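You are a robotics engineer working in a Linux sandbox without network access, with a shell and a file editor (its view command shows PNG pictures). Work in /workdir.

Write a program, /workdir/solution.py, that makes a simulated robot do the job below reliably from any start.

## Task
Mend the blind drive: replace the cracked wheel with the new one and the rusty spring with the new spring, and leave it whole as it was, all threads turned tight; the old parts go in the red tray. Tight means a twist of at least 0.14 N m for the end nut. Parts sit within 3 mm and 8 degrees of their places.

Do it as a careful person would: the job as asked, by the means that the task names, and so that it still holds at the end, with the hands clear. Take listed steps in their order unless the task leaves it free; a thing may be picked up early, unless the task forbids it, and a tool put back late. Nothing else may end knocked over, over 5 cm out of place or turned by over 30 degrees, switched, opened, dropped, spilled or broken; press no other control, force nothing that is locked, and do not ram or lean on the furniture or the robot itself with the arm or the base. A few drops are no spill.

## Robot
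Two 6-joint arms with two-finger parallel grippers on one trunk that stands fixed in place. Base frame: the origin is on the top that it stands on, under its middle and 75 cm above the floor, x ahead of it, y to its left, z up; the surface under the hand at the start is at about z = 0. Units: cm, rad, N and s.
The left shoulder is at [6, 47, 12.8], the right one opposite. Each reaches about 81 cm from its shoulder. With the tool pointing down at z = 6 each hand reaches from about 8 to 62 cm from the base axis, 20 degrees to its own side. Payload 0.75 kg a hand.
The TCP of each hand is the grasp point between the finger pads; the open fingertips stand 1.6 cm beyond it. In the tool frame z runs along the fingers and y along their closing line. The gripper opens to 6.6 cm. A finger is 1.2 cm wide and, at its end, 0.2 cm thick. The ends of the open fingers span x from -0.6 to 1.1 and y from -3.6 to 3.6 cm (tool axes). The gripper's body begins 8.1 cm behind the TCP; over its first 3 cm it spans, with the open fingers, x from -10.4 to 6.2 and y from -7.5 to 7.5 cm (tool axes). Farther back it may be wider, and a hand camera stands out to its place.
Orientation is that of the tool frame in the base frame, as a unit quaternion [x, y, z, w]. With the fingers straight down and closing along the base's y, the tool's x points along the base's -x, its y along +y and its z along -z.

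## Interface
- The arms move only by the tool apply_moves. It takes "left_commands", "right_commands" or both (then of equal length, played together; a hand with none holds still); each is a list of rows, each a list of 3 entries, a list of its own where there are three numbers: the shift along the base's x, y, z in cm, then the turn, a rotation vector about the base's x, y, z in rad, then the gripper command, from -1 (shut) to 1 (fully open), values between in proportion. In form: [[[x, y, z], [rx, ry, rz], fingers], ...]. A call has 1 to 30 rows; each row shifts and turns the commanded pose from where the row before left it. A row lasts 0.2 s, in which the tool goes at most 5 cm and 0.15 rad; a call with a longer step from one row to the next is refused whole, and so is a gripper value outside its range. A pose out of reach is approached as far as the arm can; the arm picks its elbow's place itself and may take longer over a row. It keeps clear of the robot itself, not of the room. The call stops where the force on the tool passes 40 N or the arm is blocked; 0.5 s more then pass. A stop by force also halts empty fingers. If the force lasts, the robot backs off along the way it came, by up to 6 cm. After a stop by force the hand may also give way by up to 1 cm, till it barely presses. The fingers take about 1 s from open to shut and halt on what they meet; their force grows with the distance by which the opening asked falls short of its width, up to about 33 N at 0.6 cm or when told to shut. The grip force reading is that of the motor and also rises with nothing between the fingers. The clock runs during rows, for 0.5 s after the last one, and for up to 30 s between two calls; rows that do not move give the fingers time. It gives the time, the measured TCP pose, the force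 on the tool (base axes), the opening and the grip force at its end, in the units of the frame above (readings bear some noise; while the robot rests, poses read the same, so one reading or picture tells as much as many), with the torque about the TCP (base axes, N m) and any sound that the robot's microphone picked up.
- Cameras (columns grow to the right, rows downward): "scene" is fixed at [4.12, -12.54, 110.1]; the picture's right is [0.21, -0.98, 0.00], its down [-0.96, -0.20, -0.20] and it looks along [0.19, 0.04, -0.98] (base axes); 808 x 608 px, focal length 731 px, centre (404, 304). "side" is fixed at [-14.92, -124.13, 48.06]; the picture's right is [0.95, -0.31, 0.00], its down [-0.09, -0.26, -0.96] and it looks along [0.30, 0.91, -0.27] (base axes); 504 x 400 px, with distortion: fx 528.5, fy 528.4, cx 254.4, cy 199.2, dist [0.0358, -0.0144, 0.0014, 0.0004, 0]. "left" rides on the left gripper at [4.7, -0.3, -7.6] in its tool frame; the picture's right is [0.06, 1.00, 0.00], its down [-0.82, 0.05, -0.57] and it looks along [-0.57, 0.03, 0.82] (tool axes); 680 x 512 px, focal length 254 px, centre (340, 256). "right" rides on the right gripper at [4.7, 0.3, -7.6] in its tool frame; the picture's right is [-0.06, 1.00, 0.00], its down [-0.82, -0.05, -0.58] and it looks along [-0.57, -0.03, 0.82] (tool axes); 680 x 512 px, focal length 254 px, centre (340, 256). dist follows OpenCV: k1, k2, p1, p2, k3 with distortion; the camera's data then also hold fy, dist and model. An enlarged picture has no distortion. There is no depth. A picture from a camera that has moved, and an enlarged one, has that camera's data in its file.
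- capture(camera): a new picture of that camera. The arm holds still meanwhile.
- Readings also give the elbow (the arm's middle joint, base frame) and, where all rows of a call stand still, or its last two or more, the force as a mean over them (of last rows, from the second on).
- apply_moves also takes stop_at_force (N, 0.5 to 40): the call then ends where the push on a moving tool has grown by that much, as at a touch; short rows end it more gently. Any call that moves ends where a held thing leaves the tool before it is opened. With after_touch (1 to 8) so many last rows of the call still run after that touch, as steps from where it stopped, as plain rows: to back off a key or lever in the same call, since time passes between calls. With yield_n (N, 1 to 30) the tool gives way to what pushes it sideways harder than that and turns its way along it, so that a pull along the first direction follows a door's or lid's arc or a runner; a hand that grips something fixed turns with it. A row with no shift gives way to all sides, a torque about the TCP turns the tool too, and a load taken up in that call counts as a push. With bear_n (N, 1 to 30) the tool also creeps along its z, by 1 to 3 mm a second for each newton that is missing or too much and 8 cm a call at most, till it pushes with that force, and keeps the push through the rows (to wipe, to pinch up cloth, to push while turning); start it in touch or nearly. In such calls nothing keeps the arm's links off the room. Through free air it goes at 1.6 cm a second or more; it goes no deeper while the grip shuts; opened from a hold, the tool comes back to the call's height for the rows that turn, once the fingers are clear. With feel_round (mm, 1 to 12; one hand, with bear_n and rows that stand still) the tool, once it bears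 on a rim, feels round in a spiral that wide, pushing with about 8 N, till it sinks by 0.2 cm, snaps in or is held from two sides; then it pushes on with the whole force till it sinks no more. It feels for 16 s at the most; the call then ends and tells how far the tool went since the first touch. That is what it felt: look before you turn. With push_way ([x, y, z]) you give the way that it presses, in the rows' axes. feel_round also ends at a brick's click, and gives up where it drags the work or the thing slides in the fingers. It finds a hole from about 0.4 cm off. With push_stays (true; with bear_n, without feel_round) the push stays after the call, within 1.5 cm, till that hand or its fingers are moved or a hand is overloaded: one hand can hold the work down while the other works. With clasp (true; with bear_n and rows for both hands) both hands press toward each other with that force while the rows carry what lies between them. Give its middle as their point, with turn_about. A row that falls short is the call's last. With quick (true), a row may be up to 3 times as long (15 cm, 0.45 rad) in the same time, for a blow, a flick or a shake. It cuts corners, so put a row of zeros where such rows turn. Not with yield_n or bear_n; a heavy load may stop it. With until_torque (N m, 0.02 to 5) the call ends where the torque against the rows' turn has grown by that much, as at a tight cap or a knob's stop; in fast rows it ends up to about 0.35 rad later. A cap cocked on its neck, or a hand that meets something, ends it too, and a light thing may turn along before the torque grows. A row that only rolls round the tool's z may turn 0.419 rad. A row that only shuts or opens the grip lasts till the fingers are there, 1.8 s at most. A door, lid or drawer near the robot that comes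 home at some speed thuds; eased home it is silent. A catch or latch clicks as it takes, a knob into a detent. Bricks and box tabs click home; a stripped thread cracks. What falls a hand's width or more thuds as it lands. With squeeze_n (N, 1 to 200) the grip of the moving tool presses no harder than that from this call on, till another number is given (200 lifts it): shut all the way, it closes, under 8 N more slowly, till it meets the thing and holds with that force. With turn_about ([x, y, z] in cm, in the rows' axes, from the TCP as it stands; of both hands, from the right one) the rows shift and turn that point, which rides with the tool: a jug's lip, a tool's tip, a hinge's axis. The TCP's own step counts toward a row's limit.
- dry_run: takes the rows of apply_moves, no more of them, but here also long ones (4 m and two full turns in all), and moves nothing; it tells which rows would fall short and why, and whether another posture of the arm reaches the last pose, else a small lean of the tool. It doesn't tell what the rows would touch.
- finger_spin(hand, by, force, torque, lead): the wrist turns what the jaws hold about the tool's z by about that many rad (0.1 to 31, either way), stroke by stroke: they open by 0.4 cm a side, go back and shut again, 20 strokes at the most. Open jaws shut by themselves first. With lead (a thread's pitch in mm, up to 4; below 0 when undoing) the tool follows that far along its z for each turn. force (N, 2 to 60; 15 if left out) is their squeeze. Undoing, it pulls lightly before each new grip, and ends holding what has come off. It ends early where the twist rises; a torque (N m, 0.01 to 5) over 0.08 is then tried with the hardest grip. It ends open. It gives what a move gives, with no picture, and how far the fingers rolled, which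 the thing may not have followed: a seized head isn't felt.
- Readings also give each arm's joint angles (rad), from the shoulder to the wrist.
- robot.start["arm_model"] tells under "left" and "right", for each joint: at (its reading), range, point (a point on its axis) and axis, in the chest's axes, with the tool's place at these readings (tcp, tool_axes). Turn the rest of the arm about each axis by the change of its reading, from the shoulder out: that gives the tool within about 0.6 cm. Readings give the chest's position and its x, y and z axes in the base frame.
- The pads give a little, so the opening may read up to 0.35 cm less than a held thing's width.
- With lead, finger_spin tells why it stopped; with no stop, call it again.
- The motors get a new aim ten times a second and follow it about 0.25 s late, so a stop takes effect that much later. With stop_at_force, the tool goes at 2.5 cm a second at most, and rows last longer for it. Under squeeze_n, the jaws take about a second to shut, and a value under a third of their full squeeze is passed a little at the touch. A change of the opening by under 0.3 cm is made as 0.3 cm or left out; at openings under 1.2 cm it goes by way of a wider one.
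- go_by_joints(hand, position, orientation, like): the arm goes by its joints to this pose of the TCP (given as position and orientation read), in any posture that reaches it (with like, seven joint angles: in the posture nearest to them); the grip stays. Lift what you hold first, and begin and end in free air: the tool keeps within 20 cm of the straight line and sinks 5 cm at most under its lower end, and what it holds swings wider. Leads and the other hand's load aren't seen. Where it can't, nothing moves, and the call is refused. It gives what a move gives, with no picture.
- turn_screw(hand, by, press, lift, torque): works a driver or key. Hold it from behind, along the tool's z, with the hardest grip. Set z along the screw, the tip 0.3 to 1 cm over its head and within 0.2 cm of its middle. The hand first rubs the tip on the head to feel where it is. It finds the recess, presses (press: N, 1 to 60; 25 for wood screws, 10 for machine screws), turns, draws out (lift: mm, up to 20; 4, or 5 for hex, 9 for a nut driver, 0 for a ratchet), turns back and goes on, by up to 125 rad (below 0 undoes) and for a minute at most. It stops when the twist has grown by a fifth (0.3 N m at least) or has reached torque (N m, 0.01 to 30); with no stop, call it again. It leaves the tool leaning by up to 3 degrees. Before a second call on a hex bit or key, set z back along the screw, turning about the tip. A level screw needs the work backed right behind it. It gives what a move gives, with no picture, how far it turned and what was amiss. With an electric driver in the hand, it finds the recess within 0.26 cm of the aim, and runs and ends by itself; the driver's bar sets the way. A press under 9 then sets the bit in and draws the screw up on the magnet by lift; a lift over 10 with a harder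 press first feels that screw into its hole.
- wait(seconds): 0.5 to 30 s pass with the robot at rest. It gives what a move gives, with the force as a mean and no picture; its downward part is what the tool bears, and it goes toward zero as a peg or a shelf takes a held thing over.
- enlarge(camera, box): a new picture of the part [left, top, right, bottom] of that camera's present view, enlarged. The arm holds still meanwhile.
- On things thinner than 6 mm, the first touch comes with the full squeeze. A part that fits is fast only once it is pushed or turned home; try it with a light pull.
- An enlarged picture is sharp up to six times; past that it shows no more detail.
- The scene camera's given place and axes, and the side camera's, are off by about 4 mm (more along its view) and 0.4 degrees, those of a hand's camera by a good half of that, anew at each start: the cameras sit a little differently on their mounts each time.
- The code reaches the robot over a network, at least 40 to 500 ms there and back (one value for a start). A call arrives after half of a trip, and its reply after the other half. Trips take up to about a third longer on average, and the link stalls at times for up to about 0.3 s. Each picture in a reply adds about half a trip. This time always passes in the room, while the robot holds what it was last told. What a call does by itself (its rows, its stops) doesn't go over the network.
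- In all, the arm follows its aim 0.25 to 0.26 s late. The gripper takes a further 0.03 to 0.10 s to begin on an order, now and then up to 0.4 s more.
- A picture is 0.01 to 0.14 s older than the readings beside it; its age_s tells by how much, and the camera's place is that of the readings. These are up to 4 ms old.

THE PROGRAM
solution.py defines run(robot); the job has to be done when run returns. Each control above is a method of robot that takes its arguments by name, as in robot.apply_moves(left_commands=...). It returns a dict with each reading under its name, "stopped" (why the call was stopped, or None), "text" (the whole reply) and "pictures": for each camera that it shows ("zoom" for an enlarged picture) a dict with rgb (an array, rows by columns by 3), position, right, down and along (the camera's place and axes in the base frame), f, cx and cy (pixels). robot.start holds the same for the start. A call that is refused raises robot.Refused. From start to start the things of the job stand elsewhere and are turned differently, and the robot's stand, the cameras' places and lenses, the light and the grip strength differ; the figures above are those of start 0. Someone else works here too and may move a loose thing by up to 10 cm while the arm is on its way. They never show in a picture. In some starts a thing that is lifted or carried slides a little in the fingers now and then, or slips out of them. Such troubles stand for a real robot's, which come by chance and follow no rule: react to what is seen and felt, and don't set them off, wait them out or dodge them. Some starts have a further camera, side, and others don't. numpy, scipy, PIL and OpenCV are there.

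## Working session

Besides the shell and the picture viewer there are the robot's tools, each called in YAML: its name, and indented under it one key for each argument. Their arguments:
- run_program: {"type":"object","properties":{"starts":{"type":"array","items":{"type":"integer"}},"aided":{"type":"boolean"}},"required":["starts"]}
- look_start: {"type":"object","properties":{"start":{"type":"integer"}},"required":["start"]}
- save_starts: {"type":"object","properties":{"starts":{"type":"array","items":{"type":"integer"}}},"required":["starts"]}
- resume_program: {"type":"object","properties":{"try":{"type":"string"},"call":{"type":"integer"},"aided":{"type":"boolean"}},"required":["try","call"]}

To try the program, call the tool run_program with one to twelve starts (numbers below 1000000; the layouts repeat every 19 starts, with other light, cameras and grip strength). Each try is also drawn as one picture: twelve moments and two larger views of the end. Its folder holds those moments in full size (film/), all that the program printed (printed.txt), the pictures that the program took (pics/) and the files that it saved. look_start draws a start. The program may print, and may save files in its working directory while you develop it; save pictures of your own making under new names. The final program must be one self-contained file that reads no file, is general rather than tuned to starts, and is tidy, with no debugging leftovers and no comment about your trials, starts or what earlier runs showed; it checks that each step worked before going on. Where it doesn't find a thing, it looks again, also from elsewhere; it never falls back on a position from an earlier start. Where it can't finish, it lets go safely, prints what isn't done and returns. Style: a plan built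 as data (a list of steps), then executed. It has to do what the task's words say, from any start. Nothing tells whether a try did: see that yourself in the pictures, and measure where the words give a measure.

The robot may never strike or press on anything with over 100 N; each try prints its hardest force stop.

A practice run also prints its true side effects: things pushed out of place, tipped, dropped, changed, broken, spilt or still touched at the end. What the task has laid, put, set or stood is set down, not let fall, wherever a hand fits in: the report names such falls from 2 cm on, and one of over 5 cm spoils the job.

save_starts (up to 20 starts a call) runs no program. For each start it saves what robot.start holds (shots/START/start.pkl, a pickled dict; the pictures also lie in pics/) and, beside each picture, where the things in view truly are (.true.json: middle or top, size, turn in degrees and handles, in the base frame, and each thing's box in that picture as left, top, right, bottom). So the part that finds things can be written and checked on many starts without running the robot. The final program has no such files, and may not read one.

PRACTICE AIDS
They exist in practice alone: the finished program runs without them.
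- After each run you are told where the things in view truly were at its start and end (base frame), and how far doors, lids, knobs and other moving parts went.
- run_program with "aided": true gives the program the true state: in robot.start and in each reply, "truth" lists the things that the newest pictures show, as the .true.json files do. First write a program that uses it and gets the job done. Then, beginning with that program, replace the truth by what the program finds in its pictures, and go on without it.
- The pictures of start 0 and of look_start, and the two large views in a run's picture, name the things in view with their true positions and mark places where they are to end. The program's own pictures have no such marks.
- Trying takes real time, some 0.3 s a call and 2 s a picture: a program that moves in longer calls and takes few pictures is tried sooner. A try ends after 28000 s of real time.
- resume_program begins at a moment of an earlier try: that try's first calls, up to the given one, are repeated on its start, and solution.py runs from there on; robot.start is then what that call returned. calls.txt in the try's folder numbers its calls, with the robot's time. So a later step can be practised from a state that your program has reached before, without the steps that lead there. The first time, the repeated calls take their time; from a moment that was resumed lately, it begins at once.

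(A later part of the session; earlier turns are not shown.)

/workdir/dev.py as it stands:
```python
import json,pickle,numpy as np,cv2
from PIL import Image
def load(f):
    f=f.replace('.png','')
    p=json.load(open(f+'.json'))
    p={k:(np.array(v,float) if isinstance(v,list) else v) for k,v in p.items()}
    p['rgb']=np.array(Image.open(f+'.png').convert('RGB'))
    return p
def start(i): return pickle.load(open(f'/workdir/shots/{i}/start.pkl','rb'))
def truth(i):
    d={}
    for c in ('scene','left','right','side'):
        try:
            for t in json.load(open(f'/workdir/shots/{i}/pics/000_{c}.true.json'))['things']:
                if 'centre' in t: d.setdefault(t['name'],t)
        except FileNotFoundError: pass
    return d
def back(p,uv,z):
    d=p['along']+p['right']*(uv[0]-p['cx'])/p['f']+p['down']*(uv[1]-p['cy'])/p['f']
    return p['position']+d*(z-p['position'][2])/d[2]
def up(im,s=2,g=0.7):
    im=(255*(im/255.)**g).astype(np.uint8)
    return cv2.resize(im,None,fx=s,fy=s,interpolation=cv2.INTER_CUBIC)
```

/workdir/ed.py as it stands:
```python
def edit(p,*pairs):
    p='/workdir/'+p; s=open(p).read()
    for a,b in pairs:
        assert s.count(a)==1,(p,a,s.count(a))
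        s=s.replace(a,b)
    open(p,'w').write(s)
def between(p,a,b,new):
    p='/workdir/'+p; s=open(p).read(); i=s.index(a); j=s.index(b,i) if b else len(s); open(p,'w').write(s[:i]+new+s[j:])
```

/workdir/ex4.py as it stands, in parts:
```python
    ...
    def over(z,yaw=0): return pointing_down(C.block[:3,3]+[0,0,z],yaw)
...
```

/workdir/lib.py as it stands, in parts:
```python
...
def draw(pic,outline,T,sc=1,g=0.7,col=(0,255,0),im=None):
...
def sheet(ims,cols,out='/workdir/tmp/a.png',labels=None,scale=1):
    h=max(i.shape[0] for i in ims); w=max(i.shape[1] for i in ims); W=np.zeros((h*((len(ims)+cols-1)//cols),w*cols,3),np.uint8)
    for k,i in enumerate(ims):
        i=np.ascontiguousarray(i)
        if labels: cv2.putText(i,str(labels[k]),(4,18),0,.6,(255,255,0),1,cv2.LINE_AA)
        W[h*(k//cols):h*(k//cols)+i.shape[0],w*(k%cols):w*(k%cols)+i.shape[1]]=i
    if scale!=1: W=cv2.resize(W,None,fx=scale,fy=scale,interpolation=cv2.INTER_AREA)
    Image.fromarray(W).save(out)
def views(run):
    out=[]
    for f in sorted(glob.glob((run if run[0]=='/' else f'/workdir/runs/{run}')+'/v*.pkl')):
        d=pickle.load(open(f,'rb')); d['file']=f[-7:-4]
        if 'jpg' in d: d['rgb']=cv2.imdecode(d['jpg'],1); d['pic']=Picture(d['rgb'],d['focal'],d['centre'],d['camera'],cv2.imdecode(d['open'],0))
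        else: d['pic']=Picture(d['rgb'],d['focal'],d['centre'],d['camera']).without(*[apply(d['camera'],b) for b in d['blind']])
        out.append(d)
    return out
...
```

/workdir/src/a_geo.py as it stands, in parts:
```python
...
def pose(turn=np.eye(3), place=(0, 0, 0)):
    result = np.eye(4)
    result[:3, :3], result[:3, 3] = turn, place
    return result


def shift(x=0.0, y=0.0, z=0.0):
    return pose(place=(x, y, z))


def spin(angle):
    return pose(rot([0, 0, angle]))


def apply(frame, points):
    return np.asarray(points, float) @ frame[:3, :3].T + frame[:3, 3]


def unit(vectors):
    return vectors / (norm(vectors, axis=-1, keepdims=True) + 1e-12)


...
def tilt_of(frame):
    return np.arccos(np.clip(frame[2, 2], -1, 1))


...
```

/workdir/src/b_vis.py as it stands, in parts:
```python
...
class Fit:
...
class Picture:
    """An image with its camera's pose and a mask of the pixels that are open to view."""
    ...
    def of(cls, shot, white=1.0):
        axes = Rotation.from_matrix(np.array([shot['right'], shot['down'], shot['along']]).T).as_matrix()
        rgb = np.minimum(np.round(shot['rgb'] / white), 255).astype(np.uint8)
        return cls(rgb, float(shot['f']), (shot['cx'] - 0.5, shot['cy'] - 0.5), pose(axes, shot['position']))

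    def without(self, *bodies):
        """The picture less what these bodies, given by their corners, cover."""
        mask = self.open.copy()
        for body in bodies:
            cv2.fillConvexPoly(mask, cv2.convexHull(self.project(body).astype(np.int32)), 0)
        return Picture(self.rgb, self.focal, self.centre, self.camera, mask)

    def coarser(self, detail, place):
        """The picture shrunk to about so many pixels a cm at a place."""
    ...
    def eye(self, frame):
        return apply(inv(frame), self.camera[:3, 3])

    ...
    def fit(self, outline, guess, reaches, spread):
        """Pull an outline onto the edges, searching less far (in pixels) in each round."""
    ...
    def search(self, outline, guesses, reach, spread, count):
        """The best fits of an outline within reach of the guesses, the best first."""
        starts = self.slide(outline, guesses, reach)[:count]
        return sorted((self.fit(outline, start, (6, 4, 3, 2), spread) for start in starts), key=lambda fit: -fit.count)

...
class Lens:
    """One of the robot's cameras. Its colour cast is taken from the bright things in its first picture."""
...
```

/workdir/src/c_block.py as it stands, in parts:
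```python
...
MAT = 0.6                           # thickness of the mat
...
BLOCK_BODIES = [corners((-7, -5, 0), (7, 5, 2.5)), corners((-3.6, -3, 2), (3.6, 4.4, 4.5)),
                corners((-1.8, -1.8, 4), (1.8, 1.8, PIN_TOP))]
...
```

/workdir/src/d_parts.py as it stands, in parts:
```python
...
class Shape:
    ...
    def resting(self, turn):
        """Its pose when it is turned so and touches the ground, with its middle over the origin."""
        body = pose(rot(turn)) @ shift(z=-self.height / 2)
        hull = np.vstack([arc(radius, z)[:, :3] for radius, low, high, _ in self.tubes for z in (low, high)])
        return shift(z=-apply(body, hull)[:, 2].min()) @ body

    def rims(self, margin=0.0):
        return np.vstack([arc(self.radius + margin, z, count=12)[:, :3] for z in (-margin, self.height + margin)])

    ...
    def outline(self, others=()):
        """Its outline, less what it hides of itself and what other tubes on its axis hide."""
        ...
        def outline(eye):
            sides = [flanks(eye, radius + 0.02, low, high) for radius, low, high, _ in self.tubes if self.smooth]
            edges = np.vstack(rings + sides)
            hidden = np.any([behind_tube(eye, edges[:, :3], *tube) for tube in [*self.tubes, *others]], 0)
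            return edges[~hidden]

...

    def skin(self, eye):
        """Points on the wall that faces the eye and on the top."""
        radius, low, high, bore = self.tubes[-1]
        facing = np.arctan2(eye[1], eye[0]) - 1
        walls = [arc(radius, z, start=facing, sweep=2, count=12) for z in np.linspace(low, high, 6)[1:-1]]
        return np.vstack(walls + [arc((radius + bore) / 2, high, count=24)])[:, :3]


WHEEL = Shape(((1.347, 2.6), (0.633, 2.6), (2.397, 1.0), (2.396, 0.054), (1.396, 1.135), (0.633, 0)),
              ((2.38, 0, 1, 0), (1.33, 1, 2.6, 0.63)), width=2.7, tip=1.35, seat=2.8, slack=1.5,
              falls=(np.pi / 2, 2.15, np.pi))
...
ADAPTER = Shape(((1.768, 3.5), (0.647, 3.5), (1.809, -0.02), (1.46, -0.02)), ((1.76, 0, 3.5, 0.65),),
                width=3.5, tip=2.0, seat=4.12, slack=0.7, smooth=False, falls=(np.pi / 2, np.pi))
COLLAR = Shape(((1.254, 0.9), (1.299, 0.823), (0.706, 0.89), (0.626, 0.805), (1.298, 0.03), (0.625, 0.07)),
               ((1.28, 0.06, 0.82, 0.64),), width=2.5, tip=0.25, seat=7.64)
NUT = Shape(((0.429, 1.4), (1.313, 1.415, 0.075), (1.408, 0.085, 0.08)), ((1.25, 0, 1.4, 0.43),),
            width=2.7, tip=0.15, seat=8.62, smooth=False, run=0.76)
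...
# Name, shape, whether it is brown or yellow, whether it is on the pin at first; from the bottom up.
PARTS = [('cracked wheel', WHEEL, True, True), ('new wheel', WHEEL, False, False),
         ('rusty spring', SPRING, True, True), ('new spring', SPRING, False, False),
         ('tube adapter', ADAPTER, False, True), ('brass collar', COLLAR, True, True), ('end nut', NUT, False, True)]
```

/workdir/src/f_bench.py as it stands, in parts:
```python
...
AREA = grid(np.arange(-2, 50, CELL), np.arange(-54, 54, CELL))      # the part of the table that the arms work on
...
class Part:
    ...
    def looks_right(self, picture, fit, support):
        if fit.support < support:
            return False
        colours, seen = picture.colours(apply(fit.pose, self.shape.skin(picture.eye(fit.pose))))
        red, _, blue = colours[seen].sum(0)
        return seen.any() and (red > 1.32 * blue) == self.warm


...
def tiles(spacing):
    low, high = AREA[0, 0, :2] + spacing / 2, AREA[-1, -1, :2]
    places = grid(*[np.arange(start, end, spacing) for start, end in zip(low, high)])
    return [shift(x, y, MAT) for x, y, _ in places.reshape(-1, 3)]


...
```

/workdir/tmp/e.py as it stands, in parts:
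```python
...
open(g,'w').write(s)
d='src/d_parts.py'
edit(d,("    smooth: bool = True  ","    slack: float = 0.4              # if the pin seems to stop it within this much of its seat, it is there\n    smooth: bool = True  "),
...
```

View /workdir/tmp/a.png

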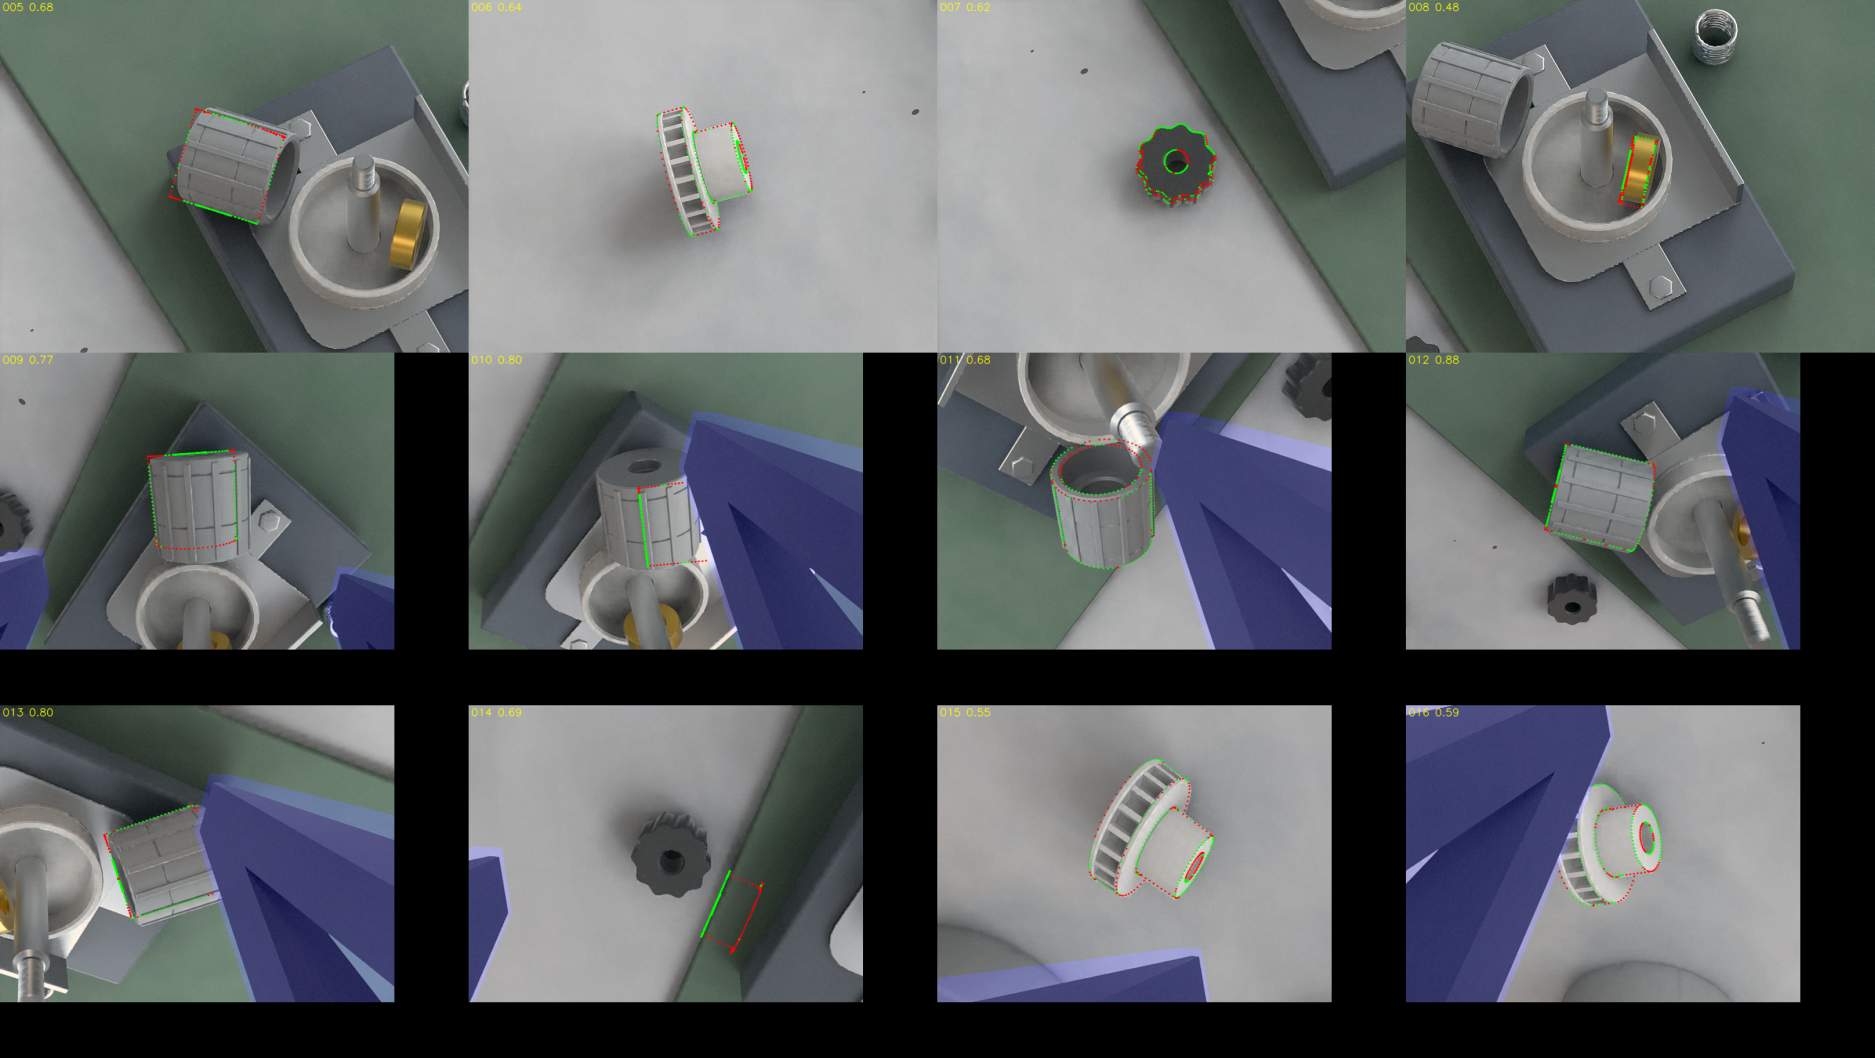

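```bash
cd /workdir && cat > tmp/vis_f.py <<'EOF'
import sys,time; sys.path.insert(0,'/workdir')
from lib import *
def rests(shape):
    return [np.eye(4)]+[spin(h)@shape.resting([0,t,0]) for t in shape.falls for h in np.arange(24 if t<3 else 1)*np.pi/12]
def even(outline,cell=.17):
    def thinned(eye):
        edges=outline(eye); rays=edges[:,:3]-eye
        flat=rays/(rays@unit(-eye))[:,None]*norm(eye)
        near=np.triu(norm(flat[:,None]-flat,axis=-1)<cell*.5,1)
        keep=np.ones(len(edges),bool)
        for i in range(len(edges)):
            if keep[i]: keep&=~near[i]
        return edges[keep]
    def cells(eye):
        edges=outline(eye); rays=edges[:,:3]-eye
        flat=rays/(rays@unit(-eye))[:,None]*norm(eye)
        return edges[np.unique(np.round(flat/cell).astype(int)@[1,1000,1000000],return_index=True)[1]]
    return cells if len(sys.argv)>1 else thinned
V=views('028_start7617')
P={'tube adapter':((23.9,12.8,4.7),ADAPTER),'new wheel':((7.7,12.5,2.4),WHEEL),'end nut':((16.7,5.7,0.7),NUT),'brass collar':((27.9,7.1,4.7),COLLAR)}
ims=[];lab=[]
for v in V[4:]:
    p,sh=P[v['tag'].split(' ',1)[1]]; o=even(replace(sh,smooth=True).outline(),.2); t0=time.time()
    pic=v['pic']; G=[shift(p[0]+.5,p[1]-.5,z)@r for z in((MAT,MAT+2.2) if p[2]>4 else (.3,)) for r in rests(sh)]
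    c=pic.coarser(12,np.array(p)); sp=(.5,.5,.5,.15,.15,.3 if sh.lobed else .001)
    fits=c.search(o,G,2.5,sp,30)
    f2=pic.coarser(30,np.array(p)); fits=sorted([f2.fit(o,f.pose,(5,4,3,2),sp) for f in fits[:12]],key=lambda f:-f.count*f.support)
    print(v['file'],v['tag'],'%.1fs'%(time.time()-t0))
    for f in fits[:5]: print('    %.2f %d'%(f.support,f.count),apply(f.pose,(0,0,sh.height/2)).round(1),'tilt %.0f head %.0f'%(np.degrees(tilt_of(f.pose)),np.degrees(np.arctan2(f.pose[1,2],f.pose[0,2]))))
    ims.append(draw(pic,o,fits[0].pose)); lab.append('%s %.2f'%(v['file'],fits[0].support))
sheet(ims,4,labels=lab,scale=.58)
EOF
python3 tmp/vis_f.py c
```

```text
005 scene tube adapter 0.4s
    0.76 88 [24.2 13.5  4.2] tilt 97 head 128
    0.70 80 [24.1 13.1  5.2] tilt 85 head -52
    0.60 73 [24.5 14.   2.6] tilt 95 head 127
    0.61 66 [24.4 14.1  2.7] tilt 93 head 129
    0.53 63 [24.4 14.   2.8] tilt 87 head -51
006 scene new wheel 0.4s
    0.65 80 [ 7.9 13.   2.6] tilt 89 head -15
    0.45 45 [ 8.1 13.7  2.5] tilt 96 head -19
    0.45 43 [ 6.4 13.1  2.6] tilt 90 head 164
    0.39 40 [ 7.8 12.9  2.8] tilt 90 head -4
    0.22 28 [ 7.5 13.   2.1] tilt 127 head 46
007 scene end nut 0.2s
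    0.43 44 [17.   6.2  1.3] tilt 10 head -93
    0.37 30 [16.7  5.5  1.6] tilt 89 head -111
    0.35 22 [17.3  5.7  1.6] tilt 93 head -51
    0.29 19 [16.8  5.8  1.5] tilt 95 head 89
    0.26 19 [17.1  5.6  1.5] tilt 94 head -82
008 scene brass collar 0.3s
    0.55 46 [28.4  7.7  4.1] tilt 84 head -54
    0.57 39 [28.4  7.6  4.3] tilt 96 head 125
    0.71 29 [28.1  7.7  4.1] tilt 87 head 135
    0.49 37 [28.9  8.4  2. ] tilt 83 head -54
    0.39 46 [28.9  8.9  1. ] tilt 2 head 25
009 hand tube adapter 0.3s
    0.74 75 [24.2 13.   4.9] tilt 96 head 124
    0.76 71 [24.1 12.9  5. ] tilt 96 head 125
    0.64 71 [24.3 12.3  3.1] tilt 93 head -55
    0.63 70 [24.8 12.5  3. ] tilt 89 head -55
    0.62 69 [24.3 12.4  3.2] tilt 93 head -55
010 hand tube adapter 0.4s
    0.81 80 [24.2 12.7  4.6] tilt 96 head 125
    0.68 74 [24.2 12.5  4.4] tilt 96 head 122
    0.53 60 [25.1 11.8  2.5] tilt 93 head 124
    0.54 57 [24.1 12.6  4.7] tilt 85 head -52
    0.45 55 [24.7 11.9  3. ] tilt 92 head 129
011 hand tube adapter 0.4s
    0.52 70 [24.3 13.1  4.6] tilt 92 head 124
    0.53 67 [24.3 13.3  4.3] tilt 87 head -52
    0.52 66 [24.4 13.   4.6] tilt 86 head -56
    0.40 57 [24.7 12.8  5. ] tilt 91 head 131
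    0.40 57 [23.1 14.1  2.3] tilt 96 head 133
012 hand tube adapter 0.4s
    0.90 70 [24.1 13.3  4.8] tilt 83 head -55
    0.86 68 [24.1 13.3  4.7] tilt 97 head 125
    0.66 78 [22.9 11.7  2.7] tilt 91 head -61
    0.59 69 [22.9 11.7  2.6] tilt 89 head 118
    0.59 67 [23.5 12.2  2.7] tilt 92 head -59
013 hand tube adapter 0.3s
    0.84 62 [24.9 12.8  3.8] tilt 87 head -52
    0.80 48 [25.2 13.2  3.1] tilt 88 head 130
    0.42 48 [25.  13.1  2.4] tilt 93 head -138
    0.41 49 [25.2 13.   2.4] tilt 93 head -143
    0.42 46 [24.7 11.9  4.7] tilt 91 head -77
014 hand end nut 0.2s
    0.62 63 [16.9  5.9  0.8] tilt 8 head 98
    0.42 35 [16.6  6.7  1.6] tilt 91 head 106
    0.41 31 [16.8  6.3  2. ] tilt 98 head -105
    0.34 28 [17.1  6.6  1.4] tilt 90 head 69
    0.34 27 [16.5  6.3  1.3] tilt 94 head 129
015 hand new wheel 0.4s
    0.61 85 [ 7.9 13.   2.1] tilt 88 head -17
    0.44 43 [ 6.3 13.4  1.8] tilt 90 head 162
    0.43 43 [ 8.2 13.8  2.6] tilt 93 head 159
    0.38 38 [ 7.4 13.1  2. ] tilt 122 head -21
    0.32 44 [ 7.6 12.   2.4] tilt 94 head -8
016 hand new wheel 0.4s
    0.61 85 [ 7.8 13.2  2.2] tilt 88 head -17
    0.63 81 [ 7.8 13.2  2.2] tilt 88 head -17
    0.63 81 [ 7.8 13.2  2.2] tilt 88 head -17
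    0.38 38 [ 7.6 13.1  1.8] tilt 129 head -47
    0.24 41 [ 8.  12.8  2.5] tilt 85 head 51
```

View /workdir/tmp/a.png

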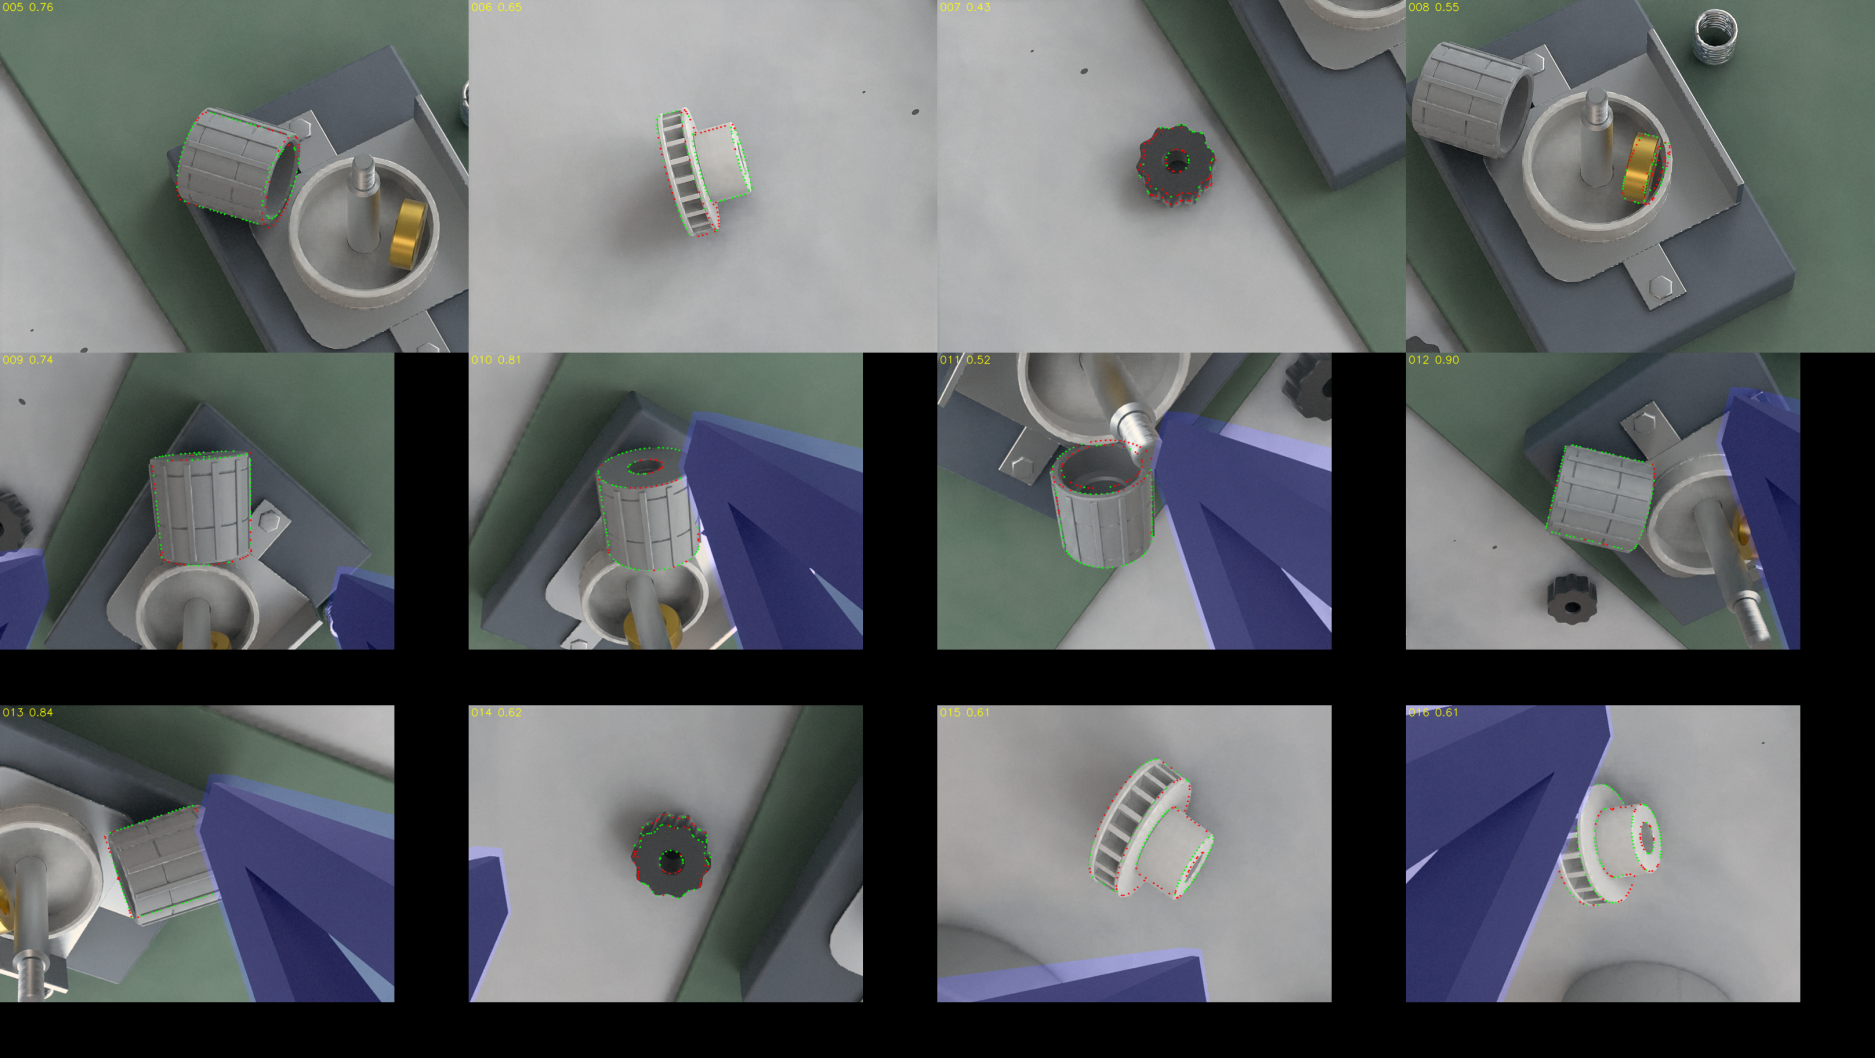

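```bash
cd /workdir && python3 - <<'EOF'
from ed import *
edit('src/d_parts.py',
("""    def rims(self, margin=0.0):""",
'''    def rests(self):
        """The poses in which it can rest on level ground, upright or fallen over."""
        return [turn @ self.resting([0, tilt, 0]) for tilt in (0, *self.falls)
                for turn in (TURNS if self.lobed or 0 < tilt < np.pi else TURNS[:1])]

    def rims(self, margin=0.0):'''),
("""    def skin(self, eye):""",
'''    def even_outline(self):
        """Its outline with flanks, thinned so that rings that are seen edge on count for no more than their length."""
        outline = replace(self, smooth=True).outline()

        def thinned(eye):
            edges = outline(eye)
            cells = np.round(unit(edges[:, :3] - eye) * norm(eye) * 10 / self.radius) @ [1, 1e3, 1e6]
            return edges[np.unique(cells, return_index=True)[1]]

        return thinned

    def skin(self, eye):'''))
edit('src/a_geo.py',
("def apply(frame, points):","TURNS = [spin(step * np.pi / 12) for step in range(24)]\n\n\ndef apply(frame, points):"))
EOF
cat > tmp/vis_g.py <<'EOF'
import sys,time; sys.path.insert(0,'/workdir')
from lib import *
import types
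V=views('028_start7617')
B=shift(26.6,8.3,MAT)@spin(np.radians(-94)); 
def shot(run,n):
    d=json.load(open(f'/workdir/runs/{run}/pics/{n}.json')); d['rgb']=np.array(Image.open(f'/workdir/runs/{run}/pics/{n}.png').convert('RGB')); return d
def pic9501(n):
    s=shot('026_start9501','000_scene'); L=Lens(types.SimpleNamespace(start=dict(pictures={'scene':s})),'scene'); return Picture.of(shot('026_start9501',n),L.white)
try: p1=pic9501('165_zoom')
except Exception as e: print(e,json.load(open('/workdir/runs/026_start9501/pics/165_zoom.json'))); raise
B1=shift(33.2,9.1,MAT)@spin(np.radians(-89))
cases=[(V[0]['pic'],B,n) for n in('tube adapter','new wheel','end nut','brass collar','new spring')]+[(V[2]['pic'],B,'new wheel'),(p1,B1,'tube adapter')]
SH={n:(s,w) for n,s,w,_ in PARTS}
for pic,B,n in cases:
    sh,w=SH[n]; part=Part(n,sh,w); t0=time.time()
    c=pic.without(apply(B,BLOCK_BODIES[2])).coarser(16,AREA.mean((0,1))); o=sh.even_outline(); R=sh.rests()
    fits=[f for t in tiles(7) for f in c.search(o,[t@r for r in R],4,(1,1,1,.15,.15,.3),3)]
    fits=sorted([f for f in fits if part.looks_right(c,f,.3)],key=lambda f:-f.count*f.support); out=[]
    print(n,'%.1f s'%(time.time()-t0),'px/cm %.1f'%(c.focal/110))
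    for f in fits:
        m=apply(f.pose,(0,0,sh.height/2))
        if all(norm((m-x)[:2])>2 for x in out):
            out.append(m); print('    %.2f %d'%(f.support,f.count),m.round(1),'tilt %.0f'%np.degrees(tilt_of(f.pose)))
        if len(out)>6: break
EOF
python3 tmp/vis_g.py
```

```text
tube adapter 5.8 s px/cm 10.1
    0.87 91 [24.2 14.5  2.4] tilt 82
    0.68 78 [23.4  4.1  2.3] tilt 90
    0.64 81 [20.6 12.8  2.4] tilt 90
    0.73 70 [30.1 13.8  2.3] tilt 95
    0.69 70 [20.4 37.4  2.5] tilt 83
    0.66 73 [ 5.7 13.1  2.5] tilt 90
    0.56 83 [16.6  5.5  2.2] tilt 175
new wheel 8.9 s px/cm 10.1
    0.90 99 [ 7.9 13.   2.7] tilt 89
    0.51 79 [24.6 14.5  1.9] tilt 2
    0.66 59 [19.  36.3  2.7] tilt 92
    0.55 59 [20.3  5.8  3. ] tilt 96
    0.60 53 [22.9  8.3  3. ] tilt 96
    0.80 39 [26.7  8.8  1.9] tilt 173
    0.56 50 [20.2  7.9  3. ] tilt 83
end nut 6.4 s px/cm 10.1
    0.79 123 [16.9  6.1  1.5] tilt 6
    1.00 71 [20.  32.5  1.7] tilt 98
    0.96 71 [20.  36.6  1.7] tilt 98
    0.79 83 [ 8.5 13.1  2.2] tilt 87
    0.69 77 [19.8 30.1  1.9] tilt 86
    0.88 58 [2.7 3.8 1.9] tilt 90
    0.58 82 [34.  12.   1.3] tilt 1
brass collar 3.7 s px/cm 10.1
    0.60 42 [ 31.8 -17.7   1. ] tilt 1
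new spring 3.6 s px/cm 10.1
    0.99 100 [20.2 35.7  1.3] tilt 97
    0.81 118 [34.5 12.   1.3] tilt 5
    0.96 79 [20.1 37.8  1.3] tilt 97
    0.97 77 [20.2 30.9  1.3] tilt 98
    0.77 80 [ 8.2 12.7  1.8] tilt 81
    0.83 65 [-0.8 48.   1.3] tilt 92
    0.67 78 [19.9 33.   1.6] tilt 81
new wheel 6.9 s px/cm 12.9
    0.92 103 [ 7.9 13.   2.6] tilt 89
    0.65 55 [20.2  7.7  3. ] tilt 82
    0.62 55 [22.9  8.4  2.9] tilt 96
    0.46 73 [24.6 14.3  2.1] tilt 4
    0.56 60 [20.  30.5  3.1] tilt 95
    0.47 56 [-0.3 -0.8  3.1] tilt 91
    0.56 46 [33.1  9.8  2.9] tilt 93
tube adapter 4.8 s px/cm 10.1
    0.91 82 [13.  26.3  1.7] tilt 94
    0.63 83 [34.3 48.7  2. ] tilt 92
    0.66 79 [30.2 14.3  2.4] tilt 88
    0.65 78 [30.4  3.9  2.5] tilt 88
    0.54 72 [26.7 40.9  2.3] tilt 11
    0.56 67 [2.6 0.8 2.3] tilt 91
    0.83 39 [33.9  9.8  2.3] tilt 176
```

```bash
cd /workdir && cat > tmp/vis_h.py <<'EOF'
exec(open('/workdir/tmp/vis_g.py').read().split('try: p1')[0])
def lie(picture,part,places,reach):
    sh=part.shape; o=sh.even_outline(); sp=(.5,.5,.5,.15,.15,.3)
    coarse,fine=(picture.coarser(d/sh.radius,places[0]) for d in (24,DET))
    fits=coarse.search(o,[shift(*p)@r for p in places for r in sh.rests()],reach,sp,30)
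    return max((fine.fit(o,f.pose,(5,4,3,2),sp) for f in fits[:12]),key=lambda f:f.count*f.support,default=Fit(np.eye(4)))
SH={n:(s,w) for n,s,w,_ in PARTS}
T=[('label',pic9501('168_zoom'),(20.3,46,.6)),('label2',pic9501('168_zoom'),(20.3,43,.6)),('wheel up',pic9501('167_zoom'),(26.6,41,.6)),('adapter lying',pic9501('166_zoom'),(12.8,26.4,.3)),
('adapter on block',V[4]['pic'],(24.2,13.8,2.8)),('wheel rim',V[5]['pic'],(7.9,13,.3)),('nut',V[6]['pic'],(16.9,6,.3)),('collar',V[7]['pic'],(28.3,7.7,2.8)),('bolt',V[7]['pic'],(26.5,4,2.8)),('corner',V[7]['pic'],(23.4,4.1,2.8)),('bracket',V[7]['pic'],(30.3,11,2.8)),('guard',V[7]['pic'],(26.9,8.9,2.8)),('spring up',V[7]['pic'],(34.4,11.9,.6))]
for DET in (54,80):
  print(DET)
  for tag,pic,p in T:
    s='%-18s'%tag
    for n in('tube adapter','new wheel','end nut','new spring','brass collar'):
        part=Part(n,*SH[n]); f=lie(pic,part,[np.array(p)],1.0)
        s+=' | %s %.2f %3d t%3.0f%s'%(n.split()[1][:4],f.support,f.count,np.degrees(tilt_of(f.pose)),' ' if f.count and part.looks_right(pic,f,0) else 'x')
    print(s)
EOF
python3 tmp/vis_h.py
```

```text
54
label              | adap 0.37  30 t 86  | whee 0.63  54 t 95  | nut 0.68  53 t 96  | spri 0.46  37 t 96  | coll 0.30  32 t 94x
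label2             | adap 0.42  47 t 92  | whee 0.44  37 t 95  | nut 0.53  34 t 96  | spri 0.59  47 t106  | coll 0.33  34 t 94x
wheel up           | adap 0.32  48 t178  | whee 0.92 140 t  0  | nut 0.32  49 t  5  | spri 0.56  55 t 97  | coll 0.27  35 t 91x
adapter lying      | adap 0.78  76 t 90  | whee 0.62  50 t 93  | nut 0.39  52 t  2  | spri 0.84  67 t 87  | coll 0.65  47 t 86x
adapter on block   | adap 0.77 105 t 97  | whee 0.43  59 t 80  | nut 0.39  55 t  7  | spri 0.55  61 t103  | coll 0.39  57 t 88x
wheel rim          | adap 0.39  42 t 90  | whee 0.67  71 t 89  | nut 0.51  52 t 86  | spri 0.55  62 t 86  | coll 0.57  60 t 92x
nut                | adap 0.37  30 t 97  | whee 0.45  34 t 97  | nut 0.50  65 t 16  | spri 0.38  42 t 95  | coll 0.32  36 t 98x
collar             | adap 0.35  44 t  3x | whee 0.60  62 t129  | nut 0.33  48 t 10x | spri 0.56  46 t 91x | coll 0.77  72 t 90 
bolt               | adap 0.43  49 t 83  | whee 0.38  42 t 95  | nut 0.40  40 t 95  | spri 0.57  46 t107  | coll 0.55  48 t 73x
corner             | adap 0.38  20 t 92  | whee 0.29  30 t 89  | nut 0.37  39 t 90  | spri 0.41  33 t 87  | coll 0.38  25 t 93x
bracket            | adap 0.50  51 t 98  | whee 0.35  34 t 97  | nut 0.33  40 t 93  | spri 0.49  58 t 92  | coll 0.34  50 t 88x
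guard              | adap 0.36  48 t 92  | whee 0.55  59 t129  | nut 0.36  48 t  8x | spri 0.42  48 t 95x | coll 0.47  43 t 90x
spring up          | adap 0.51  41 t 98  | whee 0.49  38 t103  | nut 0.34  48 t 11  | spri 0.60  87 t  0  | coll 0.43  63 t 89x
80
label              | adap 0.36  30 t 86  | whee 0.56  45 t 95  | nut 0.68  53 t 96  | spri 0.46  37 t 96  | coll 0.30  32 t 94x
label2             | adap 0.33  38 t 92  | whee 0.40  35 t 95  | nut 0.53  34 t 96  | spri 0.59  47 t106  | coll 0.33  34 t 94x
wheel up           | adap 0.32  40 t  3  | whee 0.94 147 t  0  | nut 0.32  49 t  5  | spri 0.56  55 t 97  | coll 0.27  35 t 91x
adapter lying      | adap 0.79  69 t 89  | whee 0.38  32 t 92  | nut 0.39  52 t  2  | spri 0.84  67 t 87  | coll 0.65  47 t 86x
adapter on block   | adap 0.62  82 t 97  | whee 0.36  50 t 80  | nut 0.39  55 t  7  | spri 0.55  61 t103  | coll 0.39  57 t 88x
wheel rim          | adap 0.31  39 t 86  | whee 0.70  80 t 89  | nut 0.51  52 t 86  | spri 0.55  62 t 86  | coll 0.57  60 t 92x
nut                | adap 0.24  32 t 90  | whee 0.33  33 t120  | nut 0.50  65 t 16  | spri 0.38  42 t 95  | coll 0.32  36 t 98x
collar             | adap 0.29  42 t174  | whee 0.56  58 t129  | nut 0.33  48 t 10x | spri 0.56  46 t 91x | coll 0.77  72 t 90 
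bolt               | adap 0.37  40 t 84  | whee 0.35  38 t 95  | nut 0.40  40 t 95  | spri 0.57  46 t107  | coll 0.55  48 t 73x
corner             | adap 0.31  30 t 89  | whee 0.22  23 t 90  | nut 0.37  39 t 90  | spri 0.41  33 t 87  | coll 0.38  25 t 93x
bracket            | adap 0.51  47 t 81  | whee 0.32  31 t 99  | nut 0.33  40 t 93  | spri 0.49  58 t 92  | coll 0.34  50 t 88x
guard              | adap 0.34  48 t 91  | whee 0.61  65 t129  | nut 0.36  48 t  8x | spri 0.42  48 t 95x | coll 0.47  43 t 90x
spring up          | adap 0.44  37 t 98  | whee 0.39  30 t 81  | nut 0.34  48 t 11  | spri 0.60  87 t  0  | coll 0.43  63 t 89x
```

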